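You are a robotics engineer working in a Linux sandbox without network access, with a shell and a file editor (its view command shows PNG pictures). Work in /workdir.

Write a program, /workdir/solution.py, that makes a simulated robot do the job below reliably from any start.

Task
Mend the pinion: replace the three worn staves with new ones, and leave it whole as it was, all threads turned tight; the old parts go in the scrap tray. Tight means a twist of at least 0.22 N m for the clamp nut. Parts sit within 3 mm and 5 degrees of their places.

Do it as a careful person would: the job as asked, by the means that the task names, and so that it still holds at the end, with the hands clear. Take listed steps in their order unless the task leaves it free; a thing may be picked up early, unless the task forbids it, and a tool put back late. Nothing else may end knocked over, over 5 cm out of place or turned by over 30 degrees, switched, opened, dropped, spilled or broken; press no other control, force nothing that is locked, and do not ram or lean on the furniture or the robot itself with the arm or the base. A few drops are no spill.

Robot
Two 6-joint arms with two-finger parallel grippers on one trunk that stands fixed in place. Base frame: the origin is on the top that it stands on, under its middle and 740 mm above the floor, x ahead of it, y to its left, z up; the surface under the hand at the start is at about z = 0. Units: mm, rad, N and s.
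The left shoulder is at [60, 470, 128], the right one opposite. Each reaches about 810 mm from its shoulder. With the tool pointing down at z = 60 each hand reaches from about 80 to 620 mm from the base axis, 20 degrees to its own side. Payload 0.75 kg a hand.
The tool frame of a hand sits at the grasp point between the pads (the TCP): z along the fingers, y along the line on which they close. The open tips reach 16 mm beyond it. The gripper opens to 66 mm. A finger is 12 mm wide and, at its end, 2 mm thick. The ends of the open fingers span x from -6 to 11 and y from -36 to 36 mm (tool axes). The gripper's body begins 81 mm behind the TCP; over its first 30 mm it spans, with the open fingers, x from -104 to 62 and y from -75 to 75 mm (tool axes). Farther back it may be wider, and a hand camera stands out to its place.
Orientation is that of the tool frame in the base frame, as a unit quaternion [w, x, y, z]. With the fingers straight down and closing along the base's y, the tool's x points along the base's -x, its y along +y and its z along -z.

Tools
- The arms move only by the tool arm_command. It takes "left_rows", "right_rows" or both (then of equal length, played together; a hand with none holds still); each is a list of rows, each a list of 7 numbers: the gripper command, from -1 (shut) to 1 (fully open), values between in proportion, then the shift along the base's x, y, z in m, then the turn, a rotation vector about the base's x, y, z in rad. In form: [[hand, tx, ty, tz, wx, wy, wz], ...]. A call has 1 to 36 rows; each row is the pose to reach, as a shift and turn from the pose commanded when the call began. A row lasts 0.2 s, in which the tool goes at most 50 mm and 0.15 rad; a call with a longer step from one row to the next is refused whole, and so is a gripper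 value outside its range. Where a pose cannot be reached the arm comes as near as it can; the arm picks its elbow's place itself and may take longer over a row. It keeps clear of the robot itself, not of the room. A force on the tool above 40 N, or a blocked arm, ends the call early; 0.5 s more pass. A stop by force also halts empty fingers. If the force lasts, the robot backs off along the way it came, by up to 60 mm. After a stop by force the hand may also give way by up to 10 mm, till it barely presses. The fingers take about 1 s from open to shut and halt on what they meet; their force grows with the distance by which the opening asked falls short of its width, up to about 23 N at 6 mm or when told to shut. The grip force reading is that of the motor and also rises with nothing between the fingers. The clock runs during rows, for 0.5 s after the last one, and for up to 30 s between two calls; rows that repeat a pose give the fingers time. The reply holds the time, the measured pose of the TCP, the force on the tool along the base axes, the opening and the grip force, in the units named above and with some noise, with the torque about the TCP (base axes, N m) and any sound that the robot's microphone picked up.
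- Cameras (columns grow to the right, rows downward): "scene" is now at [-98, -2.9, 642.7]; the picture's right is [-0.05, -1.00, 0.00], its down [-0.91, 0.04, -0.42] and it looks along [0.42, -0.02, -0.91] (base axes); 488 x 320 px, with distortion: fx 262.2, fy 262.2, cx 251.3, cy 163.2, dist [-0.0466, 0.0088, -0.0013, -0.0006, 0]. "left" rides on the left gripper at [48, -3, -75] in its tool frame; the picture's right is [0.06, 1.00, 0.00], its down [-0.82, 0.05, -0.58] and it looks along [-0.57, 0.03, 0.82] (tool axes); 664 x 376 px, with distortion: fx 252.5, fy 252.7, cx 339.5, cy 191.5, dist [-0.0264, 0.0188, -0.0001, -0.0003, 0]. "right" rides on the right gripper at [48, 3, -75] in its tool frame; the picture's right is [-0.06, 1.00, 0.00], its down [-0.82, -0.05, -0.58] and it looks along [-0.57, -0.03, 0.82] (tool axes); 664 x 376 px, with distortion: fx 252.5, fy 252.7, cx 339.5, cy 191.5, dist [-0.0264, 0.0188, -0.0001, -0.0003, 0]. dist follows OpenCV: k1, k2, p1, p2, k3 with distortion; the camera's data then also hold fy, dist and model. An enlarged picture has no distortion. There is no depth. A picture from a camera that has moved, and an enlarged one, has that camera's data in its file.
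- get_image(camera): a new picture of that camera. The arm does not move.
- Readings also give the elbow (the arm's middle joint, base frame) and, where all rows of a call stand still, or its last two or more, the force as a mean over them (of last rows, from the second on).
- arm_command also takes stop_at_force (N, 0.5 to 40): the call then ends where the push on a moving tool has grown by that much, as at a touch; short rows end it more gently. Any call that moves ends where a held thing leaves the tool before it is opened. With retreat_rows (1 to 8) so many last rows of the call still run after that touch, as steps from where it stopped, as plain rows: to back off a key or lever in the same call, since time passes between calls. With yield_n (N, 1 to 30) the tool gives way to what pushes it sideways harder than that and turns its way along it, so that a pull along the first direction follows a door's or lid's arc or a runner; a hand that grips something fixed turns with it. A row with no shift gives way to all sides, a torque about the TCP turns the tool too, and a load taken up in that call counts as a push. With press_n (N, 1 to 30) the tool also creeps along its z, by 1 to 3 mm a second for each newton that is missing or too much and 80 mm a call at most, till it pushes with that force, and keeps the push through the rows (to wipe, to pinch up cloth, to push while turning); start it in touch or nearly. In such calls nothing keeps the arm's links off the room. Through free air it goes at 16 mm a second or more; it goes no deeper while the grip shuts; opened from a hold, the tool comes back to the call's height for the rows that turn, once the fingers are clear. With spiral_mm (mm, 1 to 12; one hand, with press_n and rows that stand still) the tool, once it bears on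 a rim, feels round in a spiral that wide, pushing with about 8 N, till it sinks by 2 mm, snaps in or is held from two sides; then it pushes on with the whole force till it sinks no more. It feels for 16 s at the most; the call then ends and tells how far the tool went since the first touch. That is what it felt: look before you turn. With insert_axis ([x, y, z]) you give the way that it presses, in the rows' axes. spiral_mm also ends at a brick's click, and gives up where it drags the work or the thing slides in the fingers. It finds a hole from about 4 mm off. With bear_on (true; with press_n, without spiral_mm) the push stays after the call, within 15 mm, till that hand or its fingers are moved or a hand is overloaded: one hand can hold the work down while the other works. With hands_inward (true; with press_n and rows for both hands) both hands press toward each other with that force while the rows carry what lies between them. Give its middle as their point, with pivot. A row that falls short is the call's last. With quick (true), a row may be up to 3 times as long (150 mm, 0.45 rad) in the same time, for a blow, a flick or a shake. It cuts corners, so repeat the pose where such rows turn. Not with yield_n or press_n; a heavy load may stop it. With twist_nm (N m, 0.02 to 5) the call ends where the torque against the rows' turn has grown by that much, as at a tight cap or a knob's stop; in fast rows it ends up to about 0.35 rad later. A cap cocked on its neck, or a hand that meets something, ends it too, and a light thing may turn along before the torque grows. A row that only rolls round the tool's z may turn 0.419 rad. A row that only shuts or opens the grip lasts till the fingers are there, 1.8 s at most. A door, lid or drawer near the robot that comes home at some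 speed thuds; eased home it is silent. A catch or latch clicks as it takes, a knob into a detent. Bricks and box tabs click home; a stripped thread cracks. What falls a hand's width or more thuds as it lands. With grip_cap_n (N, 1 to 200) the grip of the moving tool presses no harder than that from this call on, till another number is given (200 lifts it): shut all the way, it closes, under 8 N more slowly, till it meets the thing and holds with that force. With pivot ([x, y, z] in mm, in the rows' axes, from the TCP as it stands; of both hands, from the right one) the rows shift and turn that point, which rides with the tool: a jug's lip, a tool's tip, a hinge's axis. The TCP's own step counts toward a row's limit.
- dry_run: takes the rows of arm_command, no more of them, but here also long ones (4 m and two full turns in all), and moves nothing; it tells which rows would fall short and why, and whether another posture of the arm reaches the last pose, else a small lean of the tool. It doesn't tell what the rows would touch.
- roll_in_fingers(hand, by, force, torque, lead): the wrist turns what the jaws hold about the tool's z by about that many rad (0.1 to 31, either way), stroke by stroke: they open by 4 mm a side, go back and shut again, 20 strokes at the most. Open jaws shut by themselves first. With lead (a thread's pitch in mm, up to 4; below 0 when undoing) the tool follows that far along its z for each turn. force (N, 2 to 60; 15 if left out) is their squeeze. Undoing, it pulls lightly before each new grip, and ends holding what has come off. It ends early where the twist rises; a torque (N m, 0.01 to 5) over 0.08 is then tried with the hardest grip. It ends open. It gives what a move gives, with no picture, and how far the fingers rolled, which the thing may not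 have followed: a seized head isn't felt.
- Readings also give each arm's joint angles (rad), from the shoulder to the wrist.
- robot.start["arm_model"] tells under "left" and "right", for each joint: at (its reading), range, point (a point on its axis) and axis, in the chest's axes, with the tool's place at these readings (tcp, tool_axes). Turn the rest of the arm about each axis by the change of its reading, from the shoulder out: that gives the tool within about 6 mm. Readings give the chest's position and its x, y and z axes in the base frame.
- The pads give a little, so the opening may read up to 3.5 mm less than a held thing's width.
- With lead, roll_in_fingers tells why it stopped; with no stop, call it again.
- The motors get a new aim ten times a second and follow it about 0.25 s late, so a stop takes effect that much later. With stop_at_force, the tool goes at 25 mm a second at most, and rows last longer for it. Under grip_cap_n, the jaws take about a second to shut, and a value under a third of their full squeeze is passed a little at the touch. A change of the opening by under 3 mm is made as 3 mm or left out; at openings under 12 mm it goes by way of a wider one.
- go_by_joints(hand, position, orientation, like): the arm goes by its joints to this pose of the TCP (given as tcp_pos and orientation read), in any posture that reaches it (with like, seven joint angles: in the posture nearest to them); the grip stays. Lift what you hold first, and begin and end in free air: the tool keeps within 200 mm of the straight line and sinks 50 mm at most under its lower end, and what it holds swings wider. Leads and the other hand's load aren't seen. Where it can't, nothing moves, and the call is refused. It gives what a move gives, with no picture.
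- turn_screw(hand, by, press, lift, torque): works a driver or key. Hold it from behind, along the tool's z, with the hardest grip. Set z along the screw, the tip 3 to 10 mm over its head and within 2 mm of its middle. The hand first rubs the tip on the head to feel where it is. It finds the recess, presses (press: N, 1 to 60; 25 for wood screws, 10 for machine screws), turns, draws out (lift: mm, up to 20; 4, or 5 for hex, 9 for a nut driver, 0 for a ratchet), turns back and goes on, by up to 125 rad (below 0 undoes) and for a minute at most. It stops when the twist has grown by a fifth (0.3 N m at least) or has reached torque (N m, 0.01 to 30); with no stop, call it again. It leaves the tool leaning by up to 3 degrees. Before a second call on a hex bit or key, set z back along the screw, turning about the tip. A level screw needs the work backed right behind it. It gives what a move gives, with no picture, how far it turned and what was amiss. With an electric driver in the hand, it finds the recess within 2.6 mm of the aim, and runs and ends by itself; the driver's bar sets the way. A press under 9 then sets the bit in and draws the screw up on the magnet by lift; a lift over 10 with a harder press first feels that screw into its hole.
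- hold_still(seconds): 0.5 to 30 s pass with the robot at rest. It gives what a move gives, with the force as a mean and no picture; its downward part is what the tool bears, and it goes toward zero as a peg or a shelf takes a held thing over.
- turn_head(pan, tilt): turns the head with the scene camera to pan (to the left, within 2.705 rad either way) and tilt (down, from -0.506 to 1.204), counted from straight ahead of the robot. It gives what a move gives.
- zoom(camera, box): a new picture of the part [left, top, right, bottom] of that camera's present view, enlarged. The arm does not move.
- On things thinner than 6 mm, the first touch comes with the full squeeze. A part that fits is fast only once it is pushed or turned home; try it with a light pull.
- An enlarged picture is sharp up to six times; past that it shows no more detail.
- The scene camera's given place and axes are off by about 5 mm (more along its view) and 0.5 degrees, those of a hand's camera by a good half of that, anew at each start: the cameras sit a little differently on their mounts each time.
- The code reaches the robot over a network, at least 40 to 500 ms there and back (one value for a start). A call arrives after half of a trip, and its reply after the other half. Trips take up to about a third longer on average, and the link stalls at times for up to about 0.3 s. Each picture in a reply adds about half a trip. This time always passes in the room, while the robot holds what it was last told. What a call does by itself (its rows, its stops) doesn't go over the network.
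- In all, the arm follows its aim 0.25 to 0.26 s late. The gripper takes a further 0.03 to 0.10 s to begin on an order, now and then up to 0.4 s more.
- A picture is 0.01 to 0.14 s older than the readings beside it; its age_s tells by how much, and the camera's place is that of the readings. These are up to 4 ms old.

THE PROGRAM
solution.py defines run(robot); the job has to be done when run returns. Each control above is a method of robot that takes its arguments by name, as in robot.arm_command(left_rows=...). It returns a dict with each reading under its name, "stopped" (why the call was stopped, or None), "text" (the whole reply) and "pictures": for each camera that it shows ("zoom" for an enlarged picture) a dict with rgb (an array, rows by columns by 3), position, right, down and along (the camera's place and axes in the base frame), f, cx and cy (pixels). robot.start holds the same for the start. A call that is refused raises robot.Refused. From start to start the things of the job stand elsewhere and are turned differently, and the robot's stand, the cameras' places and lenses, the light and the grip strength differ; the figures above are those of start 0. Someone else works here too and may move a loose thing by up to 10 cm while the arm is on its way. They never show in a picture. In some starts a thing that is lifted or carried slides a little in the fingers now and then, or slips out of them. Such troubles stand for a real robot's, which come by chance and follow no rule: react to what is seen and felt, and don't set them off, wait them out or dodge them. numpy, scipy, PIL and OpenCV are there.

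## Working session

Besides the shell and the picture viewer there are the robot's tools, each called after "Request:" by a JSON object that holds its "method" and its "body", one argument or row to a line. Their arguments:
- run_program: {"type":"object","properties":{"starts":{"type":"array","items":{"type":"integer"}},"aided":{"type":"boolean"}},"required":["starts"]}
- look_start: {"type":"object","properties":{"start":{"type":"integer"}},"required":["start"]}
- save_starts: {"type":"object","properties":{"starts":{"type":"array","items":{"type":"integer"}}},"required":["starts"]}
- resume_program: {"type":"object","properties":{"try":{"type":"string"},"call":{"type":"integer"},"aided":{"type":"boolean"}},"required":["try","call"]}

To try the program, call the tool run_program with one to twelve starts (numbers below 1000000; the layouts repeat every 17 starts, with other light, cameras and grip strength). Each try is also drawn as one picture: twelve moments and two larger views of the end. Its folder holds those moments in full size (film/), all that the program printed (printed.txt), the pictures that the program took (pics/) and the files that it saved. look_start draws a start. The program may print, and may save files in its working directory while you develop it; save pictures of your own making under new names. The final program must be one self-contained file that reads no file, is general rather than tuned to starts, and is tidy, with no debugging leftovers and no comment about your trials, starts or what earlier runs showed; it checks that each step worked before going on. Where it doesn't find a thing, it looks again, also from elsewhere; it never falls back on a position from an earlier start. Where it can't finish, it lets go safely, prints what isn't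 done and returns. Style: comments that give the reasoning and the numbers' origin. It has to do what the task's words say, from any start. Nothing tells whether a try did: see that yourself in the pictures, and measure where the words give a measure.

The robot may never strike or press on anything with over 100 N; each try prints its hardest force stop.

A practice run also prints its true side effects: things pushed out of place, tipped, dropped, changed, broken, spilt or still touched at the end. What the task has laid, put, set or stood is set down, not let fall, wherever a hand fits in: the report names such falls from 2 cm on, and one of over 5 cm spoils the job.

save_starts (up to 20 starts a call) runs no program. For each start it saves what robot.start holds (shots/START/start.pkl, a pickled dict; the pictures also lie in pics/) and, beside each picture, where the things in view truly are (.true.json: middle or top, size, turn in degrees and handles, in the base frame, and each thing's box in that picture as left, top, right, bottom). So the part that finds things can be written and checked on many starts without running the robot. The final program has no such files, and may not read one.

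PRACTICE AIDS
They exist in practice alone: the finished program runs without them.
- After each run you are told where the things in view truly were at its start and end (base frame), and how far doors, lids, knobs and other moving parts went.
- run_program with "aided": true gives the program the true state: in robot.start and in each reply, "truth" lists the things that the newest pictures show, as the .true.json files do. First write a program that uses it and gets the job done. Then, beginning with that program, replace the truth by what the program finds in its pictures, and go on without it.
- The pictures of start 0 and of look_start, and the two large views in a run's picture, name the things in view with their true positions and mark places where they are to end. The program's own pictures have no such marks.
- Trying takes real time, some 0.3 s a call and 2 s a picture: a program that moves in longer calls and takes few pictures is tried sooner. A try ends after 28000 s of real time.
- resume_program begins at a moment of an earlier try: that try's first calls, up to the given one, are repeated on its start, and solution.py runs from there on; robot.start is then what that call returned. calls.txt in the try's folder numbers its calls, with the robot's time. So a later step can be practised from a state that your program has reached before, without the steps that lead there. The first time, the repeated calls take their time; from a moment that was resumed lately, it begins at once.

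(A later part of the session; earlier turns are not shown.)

```bash
cd /workdir && ls dev dev/src runs && wc -l dev/src/*.py
```

```text
dev:
a1.py
a2.py
a3.py
a4.py
a5.py
a6.py
a7.py
build.py
debug.py
e1.py
e2.py
e3.py
e4.py
e5.py
lib0.py
lib1.py
poses.pkl
sol.py
src
vis0.py
vw.py
x1.py

dev/src:
00_head.py
10_view.py
20_parts.py
30_arm.py
35_calib.py

runs:
002_start1
003_start0
004_start0
005_start0
005_start1
005_start11
006_start0
007_start0
008_start0
010_start0
   64 dev/src/00_head.py
  219 dev/src/10_view.py
   23 dev/src/20_parts.py
  227 dev/src/30_arm.py
   25 dev/src/35_calib.py
  558 total
```

View /workdir/pics/m.png

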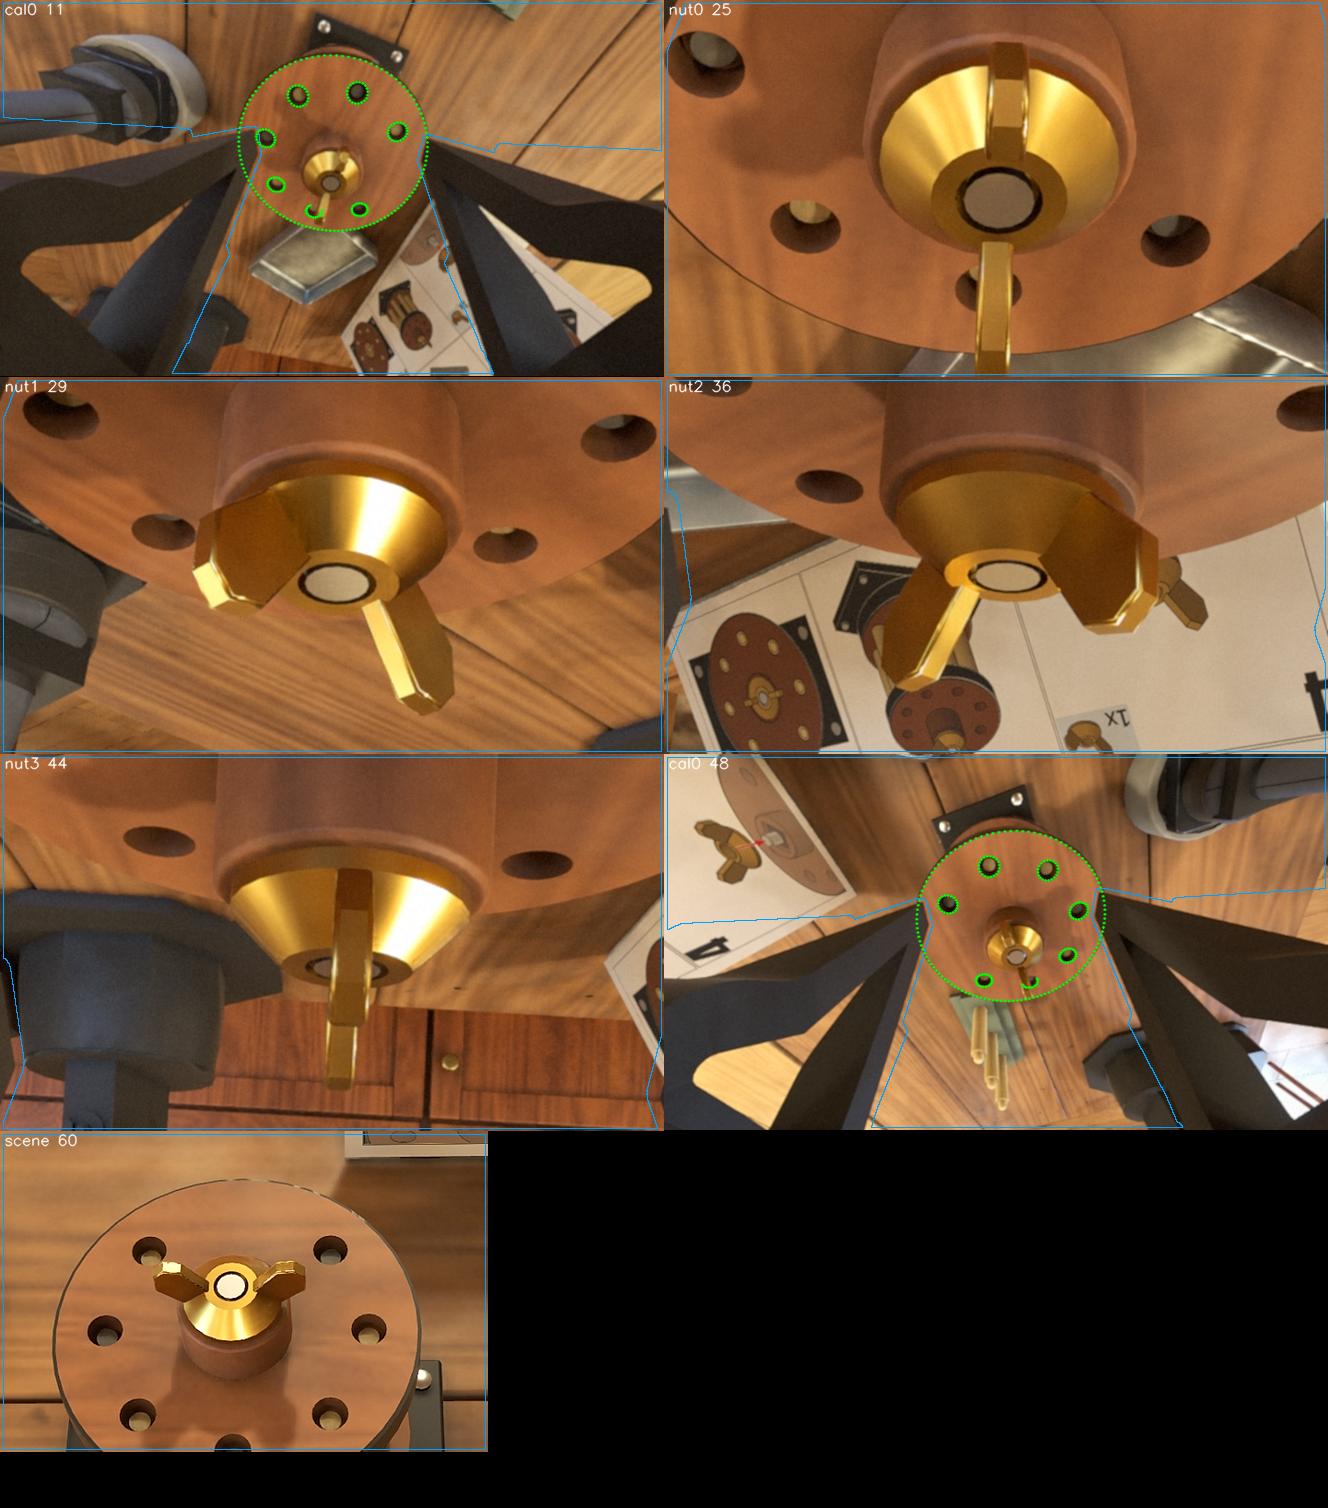

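```bash
cd /workdir && cat dev/src/00_head.py dev/src/10_view.py dev/src/20_parts.py
```

```text
"""Mend the lantern pinion: nut off, top disc off, three worn staves out, three new ones in, disc and nut back.

Units are mm and rad, in the base frame. The arms read their pose some degrees wrong and stick in their joints, so
each arm is first calibrated against the top disc's holes, and each fit is made from a close look with a hand camera.
"""
import copy

import cv2
import numpy as np
from scipy import ndimage
from scipy.optimize import least_squares
from scipy.spatial.transform import Rotation

X, Y, Z = np.eye(3)
DOWN = np.diag([-1.0, 1.0, -1.0])       # the tool's axes with the fingers straight down


class Trouble(Exception):
    """A step that could not be made to work; its text says what isn't done."""


def unit(v):
    v = np.asarray(v, float)
    return v / np.maximum(np.linalg.norm(v, axis=-1, keepdims=True), 1e-12)


def turn(rotvec):
    return Rotation.from_rotvec(rotvec).as_matrix()


def rotvec(matrix):
    return Rotation.from_matrix(matrix).as_rotvec()


def heading(angle):
    return np.array([np.cos(angle), np.sin(angle), 0.0])


def bearing(v):
    return np.arctan2(v[1], v[0])


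def wrap(angle, period=2 * np.pi):
    return (angle + period / 2) % period - period / 2


def at_height(point, z):
    return np.array([point[0], point[1], z], float)


def gap(a, b):
    """Distance between two points, seen from above."""
    return np.hypot(a[0] - b[0], a[1] - b[1])


def hand_axes(side, lean=0.0):
    """Tool axes with the camera's side (tool x) toward the bearing `side`, the wrist leaning that way by `lean`."""
    return turn(Z * (side + np.pi)) @ turn(-Y * lean) @ DOWN


def upright(axis):
    """The least rotation that turns `axis` into the vertical."""
    cross = np.cross(unit(axis), Z)
    return turn(unit(cross) * np.arctan2(np.linalg.norm(cross), unit(axis)[2]))


# ---------------------------------------------------------------------------------------------------------------
# Pictures, and fitting outlines to them

RED = np.array([1.0, 0.0, 0.0])         # wood against iron, holes and fingers differs most in red
PALE = np.array([0.0, 0.6, 0.4])        # pale wood and brass against brown wood differ most in green and blue


class View:
    """A picture with its camera's place `eye` and axes `rot` (columns: right, down, along)."""

    def __init__(self, picture):
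        self.rgb = picture['rgb'].astype(np.float32)
        self.soft = cv2.GaussianBlur(self.rgb, (0, 0), 0.8) + 8    # the 8 keeps grain in the dark from counting
        self.eye = np.array(picture['position'], float)
        self.rot = Rotation.from_matrix(np.array([picture[k] for k in ('right', 'down', 'along')]).T).as_matrix()
        self.focal = np.array([picture['f'], picture.get('fy', picture['f'])], float)
        self.centre = np.array([picture['cx'], picture['cy']], float)
        self.dist = np.array(picture.get('dist', np.zeros(5)), float)
        self.clear = np.ones(self.rgb.shape[:2], np.float32)       # 0 where something known is in the way
        self.clear[:3] = self.clear[-3:] = self.clear[:, :3] = self.clear[:, -3:] = 0

    def placed(self, eye, rot):
        view = copy.copy(self)
        view.eye, view.rot = eye, rot
        return view

    def pixels(self, points):
        p = (np.asarray(points, float) - self.eye) @ self.rot
        depth = np.maximum(p[..., 2], 1e-3)
        x, y = p[..., 0] / depth, p[..., 1] / depth
        k1, k2, p1, p2, k3 = self.dist
        r = np.minimum(x * x + y * y, 4.0)      # the lens formula only holds within the picture
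        g = 1 + k1 * r + k2 * r * r + k3 * r ** 3
        bent = [x * g + 2 * p1 * x * y + p2 * (r + 2 * x * x), y * g + p1 * (r + 2 * y * y) + 2 * p2 * x * y]
        return np.stack(bent, -1) * self.focal + self.centre

    def ray(self, pixel):
        lens = np.array([[self.focal[0], 0, self.centre[0]], [0, self.focal[1], self.centre[1]], [0, 0, 1]])
        x, y = cv2.undistortPoints(np.array([[pixel]], float), lens, self.dist)[0, 0]
        return unit(self.rot @ [x, y, 1.0])

    def on_level(self, pixel, z):
        ray = self.ray(pixel)
        return self.eye + ray * (z - self.eye[2]) / ray[2]

    def scale(self, point):
        """Pixels to the mm at that point."""
        return self.focal[0] / ((point - self.eye) @ self.rot[:, 2])

    def hide(self, points, margin=0.0):
        """Mark the convex body with these corners, grown by `margin` pixels, as in the way."""
        hull = cv2.convexHull(np.clip(self.pixels(points), -2e4, 2e4).astype(np.int32))
        cv2.fillConvexPoly(self.clear, hull, 0)
        if margin >= 1:
            cv2.polylines(self.clear, [hull], True, 0, int(2 * margin))

    def colours(self, points):
        """The colours at those of the points that are in sight."""
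        uv = self.pixels(points)
        return sample(self.soft, uv)[sample(self.clear, uv) > 0.5]


def sample(image, uv):
    """Bilinear look-up at the pixels uv[..., (column, row)]."""
    rows, columns = image.shape[:2]
    u, v = np.clip(uv[..., 0], 0, columns - 1.001), np.clip(uv[..., 1], 0, rows - 1.001)
    i, j = v.astype(int), u.astype(int)
    a, b = v - i, u - j
    if image.ndim == 3:
        a, b = a[..., None], b[..., None]
    return (1 - a) * ((1 - b) * image[i, j] + b * image[i, j + 1]) + \
        a * ((1 - b) * image[i + 1, j] + b * image[i + 1, j + 1])


# An outline is an array with a row for each edge point: its place, the edge's direction, the direction across the
# edge, and the colour that fades in that direction (zero where any change of colour is to count).

def outline(points, along, across, colour):
    points = np.asarray(points, float)
    parts = [np.broadcast_to(part, points.shape) for part in (points, along, across, colour)]
    return np.stack(parts, 1)


def line_edge(a, b, across, colour, count):
    a, b = np.array(a, float), np.array(b, float)
    return outline(a + (b - a) * ((np.arange(count) + 0.5) / count)[:, None], unit(b - a), across, colour)


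def arc_edge(centre, radius, colour, count, middle=0.0, span=2 * np.pi):
    """A level arc about the bearing `middle`; the colour fades outward."""
    angle = middle + span * ((np.arange(count) + 0.5) / count - 0.5)
    out = np.stack([np.cos(angle), np.sin(angle), 0 * angle], 1)
    return outline(np.array(centre, float) + radius * out, np.cross(Z, out), out, colour)


def side_edges(foot, radius, low, high, eye, colour, count):
    """The two lines that bound an upright cylinder as seen from `eye`."""
    toward, spread = bearing(eye - foot), np.arccos(min(radius / max(gap(eye, foot), 1e-6), 1.0))
    outs = heading(toward + spread), heading(toward - spread)
    return np.vstack([line_edge(at_height(foot + radius * o, low), at_height(foot + radius * o, high), o, colour, count)
                      for o in outs])


def behind_posts(points, eye, posts):
    """Which points are hidden from `eye` by upright cylinders (foot, radius, low, high)."""
    hidden = np.zeros(len(points), bool)
    ray = eye - points
    flat = np.maximum(np.sum(ray[:, :2] ** 2, 1), 1e-9)
    for foot, radius, low, high in posts:
        nearest = np.sum((foot - points)[:, :2] * ray[:, :2], 1) / flat
        miss = np.sum((points + nearest[:, None] * ray - foot)[:, :2] ** 2, 1)
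        half = np.sqrt(np.maximum(radius ** 2 - miss, 0) / flat)
        first, last = np.maximum(nearest - half, 0), np.minimum(nearest + half, 1)
        heights = points[:, 2:] + ray[:, 2:] * np.stack([first, last], 1)
        hidden |= (last > first) & (heights.max(1) > low) & (heights.min(1) < high)
    return hidden


def in_picture(view, edges):
    """The pixels of an outline, and the unit steps across it."""
    uv = view.pixels(edges[:, 0])
    along = view.pixels(edges[:, 0] + 0.05 * edges[:, 1]) - uv
    across = unit(np.stack([along[:, 1], -along[:, 0]], 1))
    facing = np.sum((view.pixels(edges[:, 0] + 0.05 * edges[:, 2]) - uv) * across, 1)
    return uv, across * np.where(facing < 0, -1, 1)[:, None]


def contrast(inner, outer, level, colour):
    """How much the colour changes from inner to outer, as a share of `level`."""
    change = (inner - outer) / level
    return np.where(np.any(colour != 0, -1), np.sum(change * colour, -1), np.sqrt(np.mean(change ** 2, -1)))


def best_shift(view, edges, reach):
    """The shift in pixels, within `reach`, that lays the outline best on the picture, and its mean contrast."""
    uv, across = in_picture(view, edges)
    best = np.zeros(2)
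    for span, step in ((reach, max(1.0, reach / 20)), (max(1.0, reach / 20), max(0.5, reach / 80))):
        image = cv2.GaussianBlur(view.soft, (0, 0), step * 0.7)
        steps = np.arange(-span, span + 1e-6, step)
        shifts = best + np.stack(np.meshgrid(steps, steps), -1).reshape(-1, 2)
        spots = uv + shifts[:, None]
        inner, outer = (sample(image, spots + s * (1 + step) * across) for s in (-1, 1))
        # Capped, so that a few very sharp edges can't outvote many faint ones.
        votes = np.clip(contrast(inner, outer, (inner + outer) / 2, edges[:, 3]), -0.3, 0.3)
        scores = np.mean(votes * sample(view.clear, spots), 1)
        best = shifts[np.argmax(scores)]
    return best, scores.max()


def nearest_edges(view, uv, across, colour, reach):
    """For each point, how far across the outline the picture's edge lies, and how strong it is."""
    steps = np.arange(-reach - 1.5, reach + 1.6, 0.5)
    strip = sample(view.soft, uv[:, None] + steps[:, None] * across[:, None])
    slope = contrast(strip[:, :-2], strip[:, 2:], strip.mean(1, keepdims=True), colour[:, None])
    steps = steps[1:-1]
    k = np.argmax((slope * np.exp(-0.5 * (steps / reach) ** 2))[:, 1:-1], 1) + 1
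    before, peak, after = (slope[np.arange(len(k)), k + i] for i in (-1, 0, 1))
    between = np.clip(0.5 * (before - after) / np.minimum(before - 2 * peak + after, -1e-9), -1, 1)
    return steps[k] + 0.5 * between, np.where(np.abs(between) < 1, peak, 0)


class Fit:
    """The pose (`pos`, `rot`) of a thing, fitted so that its outline lies on the edges in one or more views.

    shape(eye) gives the outline in the thing's own frame as seen from `eye`, and which of its points are hidden.
    `doubt` is how far the first guess may be off (three shifts, three turns), and `reach` how far edges are sought.
    Afterwards `share` is the part of the outline in sight that found its edge, `count` the number of those points,
    and `spread` what is left of the doubt.
    """

    def __init__(self, views, shape, pos, rot, doubt, reach=2.0, start=None):
        doubt = np.array(doubt, float)
        self.pos, self.rot = (pos, rot) if start is None else start
        for stage in (1.0, 0.6, 0.35, 0.2, 0.0, 0.0):
            rows, offsets, found, widths = map(np.concatenate, zip(*(
                self.measure(view, shape, max(2.0, stage * reach * view.scale(self.pos))) for view in views)))
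            rows = rows * doubt
            away = np.r_[self.pos - pos, rotvec(self.rot @ rot.T)] / doubt
            step = np.zeros(6)
            for narrow in (2, 3, 4, 6):     # ever less weight for edges that belong to something else
                # Edges are good to 0.15 px, but neighbours err alike, so each is counted as 0.5 px.
                weights = found / (1 + ((offsets - rows @ step) * narrow / widths) ** 2) ** 2 / 0.5 ** 2
                normal = (rows.T * weights) @ rows + np.eye(6)
                step = np.linalg.solve(normal, (rows.T * weights) @ offsets - away)
            self.pos, self.rot = self.pos + (step * doubt)[:3], turn((step * doubt)[3:]) @ self.rot
        self.count = int(np.sum(found & (np.abs(offsets - rows @ step) < 0.9)))
        self.share = self.count / max(len(found), 1)
        self.cover = np.linalg.inv(normal) * np.outer(doubt, doubt)
        self.spread = np.sqrt(np.diag(self.cover))

    def measure(self, view, shape, reach):
        edges = posed(view, shape, self.pos, self.rot)
        edges = edges[sample(view.clear, view.pixels(edges[:, 0])) > 0.5]
        uv, across = in_picture(view, edges)
        offsets, strength = nearest_edges(view, uv, across, edges[:, 3], reach)
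        by_shift = np.stack([np.sum((view.pixels(edges[:, 0] + 0.01 * a) - uv) * across, 1) / 0.01
                             for a in (X, Y, Z)], 1)
        rows = np.hstack([by_shift, np.cross(edges[:, 0] - self.pos, by_shift)])
        return rows, offsets, strength > 0.02, np.full(len(uv), reach)


def posed(view, shape, pos, rot):
    """The unhidden part of a shape's outline, in the view's frame."""
    edges, hidden = shape(rot.T @ (view.eye - pos))
    edges = edges[~hidden].copy()
    edges[:, :3] = edges[:, :3] @ rot.T
    edges[:, 0] += pos
    return edges


def seek(view, shape, pos, rot, reach):
    """Where the shape, moved level by up to `reach` mm, fits the picture best, and the mean contrast there."""
    edges = posed(view, shape, pos, rot)
    middle = edges[:, 0].mean(0)
    shift, score = best_shift(view, edges, reach * view.scale(middle))
    return pos + view.on_level(view.pixels(middle) + shift, middle[2]) - middle, score


# ---------------------------------------------------------------------------------------------------------------
# The parts. Sizes were measured in pictures; heights are above the bench.

RING = 50.0                             # the staves stand on this radius, eight of them
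SEAT_Z, SHOULDER_Z, TOP_Z = 38.0, 114.0, 124.0      # the lower disc's face; the staves' upper shoulders and tips
DISC_R, DISC_THICK, HOLE_R = 68.5, 15.0, 6.6        # a disc's wooden face, within its iron band
HUB_R, HUB_TOP = 19.0, 38.0             # the top disc's hub, from the disc's underside
STUD_Z = 165.0                          # the tip of the thread on the arbor
ANY = np.zeros(3)


def hole_place(k):
    return RING * heading(k * np.pi / 4)


def disc_shape(eye):
    """The top disc's face about its middle: the rim and the seven holes that go through (that at 0 doesn't)."""
    edges = np.vstack([arc_edge(ANY, DISC_R, RED, 120)] +
                      [arc_edge(hole_place(k), HOLE_R, -RED, 20) for k in range(1, 8)])
    hub = (ANY, HUB_R + 1.5, 0, HUB_TOP - DISC_THICK + 12)
    return edges, behind_posts(edges[:, 0], eye, [hub])
```

```bash
cd /workdir && cat dev/src/30_arm.py dev/src/35_calib.py dev/debug.py dev/x1.py dev/build.py dev/vw.py
```

```text
# ---------------------------------------------------------------------------------------------------------------
# The arms

JOINTS = [0, 1, 3, 4, 5, 6]             # the third of the seven readings belongs to no joint
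# Each joint sticks within about this angle of its aim (measured by reversing it in small steps).
STICK = np.array([6, 9, 9, 6, 4, 6]) * 1e-3
# A fading shiver, in multiples of STICK, lets each joint slip to the middle of that band: the hand then comes to
# rest within 0.5 mm of the same place from any side, instead of 5 mm.
SHIVER = [2.4, -2.4, 2.1, -1.9, 1.7, -1.5, 1.3, -1.1, 0.9, -0.7, 0.0]
WIDEST = 66.0                           # the fingers' full opening
PAD_X, TIP_Z = 3.5, 16.0                # the pads' middle lies beside the roll axis; the tips lie beyond the TCP


def finger_outline(width):
    """The fingertips' edges in the tool frame, as measured in the hand cameras' pictures."""
    edges = []
    for s in (-1, 1):
        y = s * width / 2
        edges += [line_edge([7, y, TIP_Z], [1, y, TIP_Z], s * Y, RED, 10),
                  line_edge([-1.6, y, 13], [-7.8, y, -24], s * Y, RED, 16),
                  line_edge([9.4, y + s * 2.9, 13], [13.8, y + s * 20.8, -16], -s * Y - Z, RED, 16)]
    edges = np.vstack(edges)
    return edges, np.zeros(len(edges), bool)


def finger_corners(width, s):
    """One finger as two convex bodies in the tool frame: its blade, and the carrier behind that."""
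    blade = [(9, 0, 16), (-1, 0, 16), (9, 2, 16), (-1, 2, 16), (19, 0, -50), (-13, 0, -50), (19, 42, -50),
             (-13, 42, -50)]
    carrier = [(x, y, z) for x in (-13, 25) for y in (0, 36) for z in (-26, -70)]
    return [np.array(body, float) * [1, s, 1] + [0, s * width / 2, 0] for body in (blade, carrier)]


class Arm:
    """One arm, steered by its joints. `pos` and `rot` are the TCP's pose as calibrated; `aim` is what was asked."""

    def __init__(self, robot, side):
        self.robot, self.side = robot, side
        start = robot.start
        model = start['arm_model'][side]
        self.chest = np.array(start['chest position'])
        self.rest, self.points, self.limits = (np.array(model[k], float)[JOINTS] for k in ('at', 'point', 'range'))
        self.axes = unit(np.array(model['axis'])[JOINTS])
        self.rest_pos = np.array(model['tcp'])
        self.rest_rot = Rotation.from_matrix(np.array(model['tool_axes']).T).as_matrix()
        self.shoulder = self.chest + self.points[1]
        self.zeros, self.shift = np.zeros(6), np.zeros(3)       # the joints' and the base's errors
        self.sag = np.zeros(6)                                  # how far the joints hang behind their aim at rest
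        self.opening = WIDEST
        self.read(start)
        self.aim = self.joints.copy()
        camera = View(start['pictures'][side])
        self.lens = camera
        self.eye, self.eye_rot = self.rot.T @ (camera.eye - self.pos), self.rot.T @ camera.rot

    # Kinematics

    def chain(self, joints):
        """The TCP's place and axes at these joint angles, and its Jacobian."""
        rot, pos, points, axes = np.eye(3), self.chest, [], []
        turns = turn(self.axes * (joints - self.rest)[:, None])
        for point, axis, own in zip(self.points, self.axes, turns):
            points.append(pos + rot @ point)
            axes.append(rot @ axis)
            pos, rot = pos + rot @ (point - own @ point), rot @ own
        tcp, axes = pos + rot @ self.rest_pos, np.array(axes)
        return tcp, rot @ self.rest_rot, np.vstack([np.cross(axes, tcp - np.array(points)).T, axes.T])

    def pose(self, joints):
        pos, rot, _ = self.chain(joints + self.zeros)
        return pos + self.shift, rot

    def solve(self, pos, rot, near=None, spare=0.0):
        """The joint readings for that pose, elbow up; None if it is out of reach or within `spare` of a limit."""
        if near is None:
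            swing = bearing(pos - self.shoulder) - bearing(self.points[4] - self.points[1])
            near = np.array([self.rest[0] + wrap(swing) * self.axes[0, 2], 0.2, 1.3, 0.0, 1.5, 0.0])
            left = rot @ self.pose(near)[1].T
            near[5] = bearing(left[:, 0]) * self.chain(near)[2][5, 5]
        joints = near.copy()
        for _ in range(40):
            now, axes, jacobian = self.chain(joints + self.zeros)
            error = np.r_[pos - self.shift - now, rotvec(rot @ axes.T)]
            step = np.linalg.lstsq(jacobian, error, rcond=None)[0]
            joints += step * min(1.0, 0.3 / max(np.abs(step).max(), 1e-12))
            if np.abs(step).max() < 1e-5:
                joints[5] = wrap(joints[5])
                # The elbow is kept 0.3 rad from straight, where the arm would lose its hold on the distance.
                low, high = self.limits[:, 0] + [0, 0, 0.27, 0, 0, 0] + spare, self.limits[:, 1] - spare
                return joints if np.all((low < joints) & (joints < high)) else None
        return None

    def reaches(self, pos, rot):
        return self.solve(pos, rot, spare=0.06) is not None

    # Moving

    def read(self, reply):
        """Take a reply's readings. The angles come rounded to 0.1 degree, so the TCP's place refines them."""
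        joints = np.array(reply[self.side + '_joint angles'])[JOINTS]
        tcp, _, jacobian = self.chain(joints)
        lever = jacobian[:3]
        trust = np.eye(3) * (0.15 / 6e-4) ** 2      # the place's noise over the angles' noise
        self.joints = joints + lever.T @ np.linalg.solve(lever @ lever.T + trust, reply[self.side + '_tcp_pos'] - tcp)
        self.pos, self.rot = self.pose(self.joints)
        self.width = reply[self.side + '_width']
        self.torque = np.array(reply[self.side + '_wrist_torque'])
        self.reply = reply

    def play(self, aims):
        """Send the joints through these aims, one a row. False if the robot cut that short."""
        grip = 2 * self.opening / WIDEST - 1
        for first in range(0, len(aims), 36):
            part = aims[first:first + 36]
            pos, rot, _ = self.chain(self.aim)
            rows, twist = [], np.zeros(3)
            for aim in part:
                there, axes, _ = self.chain(aim)
                short = rotvec(axes @ rot.T)        # past a half turn the vector must go on growing, not flip
                twist = min((short, short - 2 * np.pi * unit(short)), key=lambda v: np.linalg.norm(v - twist))
                rows.append([float(v) for v in (grip, *((there - pos) / 1000), *twist)])
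            self.read(self.robot.arm_command(**{self.side + '_rows': rows}))
            self.aim = part[-1]
            if self.reply['stopped']:
                self.aim = self.joints + self.sag
                return False
        return True

    def shiver(self, joints):
        return [joints + self.sag + STICK * size for size in SHIVER]

    def target(self):
        """The pose in which the arm would come to rest with nothing in its way."""
        return self.pose(self.aim - self.sag)

    def glide(self, pos, rot, step=20.0, calm=False, pivot=np.zeros(3)):
        """Move the point `pivot` (tool frame) in a straight line, `step` mm a row; with calm, shiver at the end."""
        pos0, rot0 = self.target()
        twist = rotvec(rot @ rot0.T)
        a, b = pos0 + rot0 @ pivot, pos + rot @ pivot
        length = max(np.linalg.norm(b - a), np.linalg.norm(pos - pos0))
        count = int(np.ceil(max(length / step, np.linalg.norm(twist) / min(0.1, step / 100), 1e-6)))
        joints, aims = self.aim - self.sag, []
        for share in np.arange(1, count + 1) / count:
            axes = turn(twist * share) @ rot0
            before, joints = joints, self.solve(a + (b - a) * share - axes @ pivot, axes, joints)
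            if joints is None or np.abs(joints - before).max() > 1.0:
                raise Trouble(f'the {self.side} arm cannot reach {np.round(pos)}')
            # Each moving joint is led by its sticking angle, so that the hand keeps to the line.
            aims.append(joints + self.sag + 0.8 * STICK * np.tanh((joints - before) / 1e-3))
        return self.play(aims + (self.shiver(joints) if calm else [joints + self.sag]))

    def swing(self, *poses):
        """Go through poses in free air by the joints, which also finds the way round for the wrist."""
        joints, aims = self.aim - self.sag, []
        for pos, rot in poses:
            goal = self.solve(pos, rot)
            if goal is None:
                raise Trouble(f'the {self.side} arm cannot reach {np.round(pos)}')
            way = [self.pose(joints + (goal - joints) * s) for s in np.linspace(0, 1, 13)]
            rows = max(max(np.linalg.norm(b[0] - a[0]) / 35, np.linalg.norm(rotvec(b[1] @ a[1].T)) / 0.13)
                       for a, b in zip(way, way[1:]))
            count = int(np.ceil(12 * rows + 1e-6))
            aims += [joints + (goal - joints) * (i + 1) / count + self.sag for i in range(count)]
            joints = goal
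        return self.play(aims + aims[-1:])

    def place(self, pos, rot, within=0.6, step=10.0, point=np.zeros(3), tries=6):
        """Bring the hand to rest in free air with `point` (tool frame) that near its place; learns the sag."""
        for attempt in range(tries):
            self.glide(pos, rot, step, calm=True)
            # Later rounds learn only in part, since what is left then is mostly chance.
            self.sag += (self.aim - self.joints - self.sag) * (1.0 if attempt == 0 else 0.6)
            miss = self.pos + self.rot @ point - pos - rot @ point
            if np.linalg.norm(miss * [1, 1, 0.6]) < within:
                return True
        return False

    def fingers(self, opening, calm=False):
        """Open or shut the fingers in place; 0 grips with the full force."""
        self.opening = opening
        rows = 3 + int(abs(opening - self.width) / 12)      # they close some 13 mm a row, and begin late
        return self.play([self.aim] * rows + (self.shiver(self.aim - self.sag) if calm else []))

    # Looking

    def look(self, around=None, zoom=2.5):
        """A picture from the hand's camera, enlarged about a point if one is given, with the fingers masked."""
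        eye, rot = self.pos + self.rot @ self.eye, self.rot @ self.eye_rot
        if around is None:
            picture = self.robot.get_image(camera=self.side)['pictures'][self.side]
        else:
            box = zoom_box(self.lens.placed(eye, rot), around, zoom)
            picture = self.robot.zoom(camera=self.side, box=box)['pictures']['zoom']
        view = View(picture).placed(eye, rot)
        for s in (-1, 1):
            for body in finger_corners(self.width, s):
                view.hide(self.pos + body @ self.rot.T, view.focal[0] / 80)
        return view

    def find_fingers(self):
        """Find where the camera truly sits on the hand (up to 7 mm from its given place) from the fingertips."""
        def shape(eye):
            return finger_outline(self.width)
        lens = self.lens.placed(self.eye, self.eye_rot)
        reply = self.robot.zoom(camera=self.side, box=zoom_box(lens, np.array([0, 0, 10.0]), 1.7))
        view = View(reply['pictures']['zoom']).placed(self.eye, self.eye_rot)
        fits = []
        for depth in (-5, 0, 5):
            pos = self.eye_rot[:, 2] * depth
            shift, _ = best_shift(view, posed(view, shape, pos, np.eye(3)), 12 * view.scale(pos))
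            pos = pos + self.eye_rot[:, :2] @ shift / view.scale(TIP_Z * Z)
            fits.append(Fit([view], shape, np.zeros(3), np.eye(3), [4, 4, 4] + [0.003] * 3, 3.0, (pos, np.eye(3))))
        fit = max(fits, key=lambda f: f.count)
        if fit.share < 0.7:
            return False
        self.eye, self.eye_rot = fit.rot.T @ (self.eye - fit.pos), fit.rot.T @ self.eye_rot
        return True


def zoom_box(view, point, zoom):
    size = np.array(view.rgb.shape[1::-1])
    half = np.round(size / zoom / 2)
    middle = np.clip(np.round(view.pixels(point)), half, size - half)
    return [int(v) for v in (*(middle - half), *(middle + half))]


def calibrate(arm, sightings, pos, rot):
    """Solve the arm's errors from sightings (joint readings, where the disc then seemed to be in the tool frame).

    The disc truly has the pose (pos, rot). Unknown are the joints' zeros, a shift of the base that takes up the
    scene camera's error, and what is left of the hand camera's. Returns the largest miss that remains, in mm.
    """
    # How large each of these errors runs: the wrist's joints are the worst, as the robot's description says.
    usual = np.r_[0.02, 0.01, 0.012, 0.04, 0.04, 0.04, 5, 5, 0.7, [0.4] * 3, [0.004] * 3]
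    noise = np.r_[[0.35] * 3, [0.003] * 3]

    def misses(errors):
        out = []
        for joints, seen_pos, seen_rot in sightings:
            tcp, axes, _ = arm.chain(joints + errors[:6])
            mount = turn(errors[12:])
            there = tcp + errors[6:9] + axes @ (errors[9:12] + mount @ seen_pos)
            out.append(np.r_[there - pos, rotvec(axes @ mount @ seen_rot @ rot.T)])
        return np.array(out)

    solved = least_squares(lambda e: np.r_[(misses(e * usual) / noise).ravel(), e], np.zeros(15)).x * usual
    arm.zeros, arm.shift = solved[:6], solved[6:9]
    arm.read(arm.reply)
    return solved, misses(solved)


# ---- development only ----
import pickle, traceback, base64
np.set_printoptions(linewidth=220, suppress=True, precision=2)
TXT = []; VIEWS = []; CLOCK = [0, 0]
def say(*a): TXT.append(f'[{CLOCK[0]} {CLOCK[1]:.0f}s] ' + ' '.join(f'{x:.2f}' if isinstance(x, (float, np.floating)) else str(x) for x in a))
def keep(tag, view, **extra):
    ok, png = cv2.imencode('.png', view.rgb.astype(np.uint8))
    VIEWS.append(dict(tag=tag, call=CLOCK[0], png=png, eye=view.eye, rot=view.rot, focal=view.focal, centre=view.centre, dist=view.dist,
                      clear=np.packbits(view.clear > .5), **extra))
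def dump():
    pickle.dump(VIEWS, open('views.pkl', 'wb')); open('say.txt', 'w').write('\n'.join(TXT) + '\n')
class Spy:
    def __init__(s, robot): s._r = robot; s.start = robot.start; s.Refused = robot.Refused; s.truth = robot.start.get('truth')
    def __getattr__(s, name):
        if name.startswith('_'): raise AttributeError(name)
        def call(**k):
            r = getattr(s._r, name)(**k); CLOCK[0] += 1; CLOCK[1] = r.get('clock', CLOCK[1])
            if 'truth' in r: s.truth = r['truth']
            if r.get('stopped'): say('STOPPED', name, r['stopped'])
            odd = [l for l in r['text'].split('\n') if not any(l.startswith(p) for p in ('clock', 'left_', 'right_', 'chest', 'head', 'left joints', 'right joints', 'taken')) and 'it has an f' not in l]
            if odd: say('TEXT', name, odd)
            return r
        return call
def truth(robot, name): return [t for t in robot.truth if t['name'] == name]
def tell(tag, a):
    p, R = a.target()
    say(tag, a.side[0], 'pos', a.pos, 'defl', a.pos - p, np.degrees(rotvec(a.rot @ R.T)), 'w', a.width, 'f', np.array(a.reply[a.side + '_force']), 't', a.torque, 'j7', a.joints[5])
def scene_zoom(robot, point, zoom=5, tag='scene'):
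    v = View(robot.get_image(camera='scene')['pictures']['scene']) if not hasattr(scene_zoom, 'v') else scene_zoom.v
    scene_zoom.v = v
    z = View(robot.zoom(camera='scene', box=zoom_box(v, point, zoom))['pictures']['zoom']); keep(tag, z); return z
def state_save(name, obj):
    class P(pickle.Pickler):
        def persistent_id(s, o): return 'robot' if isinstance(o, Spy) else ('cls:' + o.__name__ if isinstance(o, type) and globals().get(o.__name__) is o and o.__module__ == View.__module__ else None)
        def reducer_override(s, o):
            if type(o).__module__ == View.__module__ and not isinstance(o, (type, Spy)) and hasattr(o, '__dict__') and not callable(o):
                return (object.__new__, (type(o),), o.__dict__)
            return NotImplemented
    P(open(f'state_{name}_{CLOCK[0]}.pkl', 'wb')).dump(obj); say('CHECKPOINT', name)
def state_load(robot, path):
    class U(pickle.Unpickler):
        def persistent_load(s, i): return robot if i == 'robot' else globals()[i[4:]]
    import io, zlib
    return U(io.BytesIO(zlib.decompress(base64.b64decode(STATE)))).load()
def main(robot):
    A = {s: Arm(robot, s) for s in ('left', 'right')}
    C = at_height(truth(robot, 'top disc')[0]['centre'], 0)
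    face = C + [0, 0, 129]
    def parkpose(a):
        p = np.array([290, np.sign(a.shoulder[1]) * 400, 320.]); return p, hand_axes(bearing(a.shoulder - p))
    for a in A.values():
        p, R = parkpose(a)
        a.read(robot.go_by_joints(hand=a.side, position=list(p), orientation=list(np.roll(Rotation.from_matrix(R).as_quat(), 1))))
        a.aim = a.solve(p, R); a.place(p, R, 3); say('sag', a.sag * 1000)
        e0 = a.eye.copy(); say(a.find_fingers(), a.eye - e0)
    robot.turn_head(pan=0, tilt=1.05)
    for a in A.values():
        home = bearing(a.shoulder - C); S = []
        for i, (d, lean, z) in enumerate([(0, 0, 225), (1.3, 0, 210), (-1.3, 0, 210), (0, .4, 205)]):
            R = hand_axes(home + d, lean); p = at_height(C + heading(home + d) * (35 + 120 * lean), z)
            a.swing((p, R)); a.place(p, R, 5, tries=1)
            v = a.look(); pos, sc = seek(v, disc_shape, face, np.eye(3), 30 if i == 0 else 5)
            f = Fit([v], disc_shape, pos, np.eye(3), [10, 10, 10, .1, .1, .1], 4)
            keep(f'cal{i}', v, pts=posed(v, disc_shape, f.pos, f.rot))
            say(a.side, i, sc, f.pos - face, np.degrees(rotvec(f.rot)), f.share, f.count, 'sag', a.sag * 1000)
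            S.append((a.joints, a.rot.T @ (f.pos - a.pos), a.rot.T @ f.rot))
            e, m = calibrate(a, S, face, np.eye(3))
        say('errors', np.degrees(e[:6]), e[6:12], np.degrees(e[12:]), '\n', m * [1, 1, 1, 57, 57, 57])
        a.eye, a.eye_rot = e[9:12] + turn(e[12:]) @ a.eye, turn(e[12:]) @ a.eye_rot
        if a.side == 'left':
            for i, (side, lean, r, z) in enumerate([(np.pi / 2, 0, 45, 200), (np.pi / 4, .3, 70, 190), (np.pi * .75, .7, 60, 200), (np.pi / 2, .9, 60, 200)]):
                R = hand_axes(side, lean); p = at_height(C + heading(side) * r, z)
                a.swing((p, R)); a.place(p, R, 1); tell('at', a)
                v = a.look(); f = Fit([v], disc_shape, face, np.eye(3), [10, 10, 10, .1, .1, .1], 3)
                say('check', f.pos - face, np.degrees(rotvec(f.rot)), f.share, f.count)
                keep(f'nut{i}', a.look(C + [0, 0, 160], 4))
        a.swing((at_height(a.pos, 260), a.rot), parkpose(a)) if a.reaches(at_height(a.pos, 260), a.rot) else a.swing(parkpose(a))
    scene_zoom(robot, C + [0, 0, 155], 6)
    state_save('cal', (A, C))
"""build.py [experiment.py [state.pkl]] -> solution.py"""
import sys, glob, base64, zlib
src = ''.join(open(f).read() for f in sorted(glob.glob('/workdir/dev/src/*.py')))
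open('/workdir/dev/sol.py', 'w').write(src)
if len(sys.argv) > 1:
    src += open('/workdir/dev/debug.py').read()
    if len(sys.argv) > 2:
        src += f'\nSTATE = {base64.b64encode(zlib.compress(open(sys.argv[2], "rb").read()))!r}\nCLOCK[0] = {int(sys.argv[2][:-4].split("_")[-1])}\n'
    else: src += '\nSTATE = None\n'
    src += open(sys.argv[1]).read()
    src += '''
def run(robot):
    try: main(Spy(robot))
    except Exception: say(traceback.format_exc()); print(traceback.format_exc()[-700:])
    finally: dump()
'''
compile(src, 'solution.py', 'exec')
open('/workdir/solution.py', 'w').write(src)
import sys, glob, pickle
sys.path.insert(0, '/workdir/dev')
from sol import *
np.set_printoptions(linewidth=200, suppress=True, precision=2)
def last(k=-1): return sorted(glob.glob('/workdir/runs/*'))[k]
def views(run=None):
    out = []
    for d in pickle.load(open((run or last()) + '/views.pkl', 'rb')):
        rgb = cv2.imdecode(d['png'], 1)
        v = View(dict(rgb=rgb, position=d['eye'], right=d['rot'][:, 0], down=d['rot'][:, 1], along=d['rot'][:, 2], f=d['focal'][0], fy=d['focal'][1], cx=d['centre'][0], cy=d['centre'][1], dist=d['dist']))
        v.clear = np.unpackbits(d['clear'])[:rgb.shape[0] * rgb.shape[1]].reshape(rgb.shape[:2]).astype(np.float32)
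        v.tag = d['tag']; v.d = d; out.append(v)
    return out
def show(v, pts=None, scale=1, gamma=.8, mask=True, col=(0, 255, 0), label=True):
    im = (255 * (v.rgb / 255) ** gamma).astype(np.uint8)
    if mask:
        e = cv2.morphologyEx((v.clear > .5).astype(np.uint8), cv2.MORPH_GRADIENT, np.ones((2, 2))) > 0; im[e] = (0, 160, 255)
    im = cv2.resize(im, None, fx=scale, fy=scale, interpolation=cv2.INTER_CUBIC if scale > 1 else cv2.INTER_AREA)
    if pts is not None:
        if pts.ndim == 3: pts = pts[:, 0]
        for u in v.pixels(pts):
            if np.all(np.abs(u) < 5000): cv2.circle(im, tuple(int(((x + .5) * scale - .5) * 16) for x in u), 12, col, -1, cv2.LINE_AA, 4)
    if label and hasattr(v, 'tag'): cv2.putText(im, f"{v.tag} {v.d['call']}", (4, 14), 0, .5, (255, 255, 255), 1, cv2.LINE_AA)
    return im
def sheet(ims, cols=2, out='/workdir/pics/m.png'):
    H = max(i.shape[0] for i in ims); W = max(i.shape[1] for i in ims); rows = -(-len(ims) // cols)
    M = np.zeros((rows * H, min(cols, len(ims)) * W, 3), np.uint8)
    for k, i in enumerate(ims): M[k // cols * H:k // cols * H + i.shape[0], k % cols * W:k % cols * W + i.shape[1]] = i
    cv2.imwrite(out, M[..., ::-1])
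if __name__ == '__main__':
    # vw.py run cols scale tagprefix...
    run = last() if sys.argv[1] == '-' else sys.argv[1]
    V = [v for v in views(run) if len(sys.argv) < 5 or any(v.tag.startswith(t) or str(v.d['call']) == t for t in sys.argv[4:])]
    sheet([show(v, v.d.get('pts'), float(sys.argv[3])) for v in V], int(sys.argv[2])); print([(v.tag, v.d['call']) for v in V])
```

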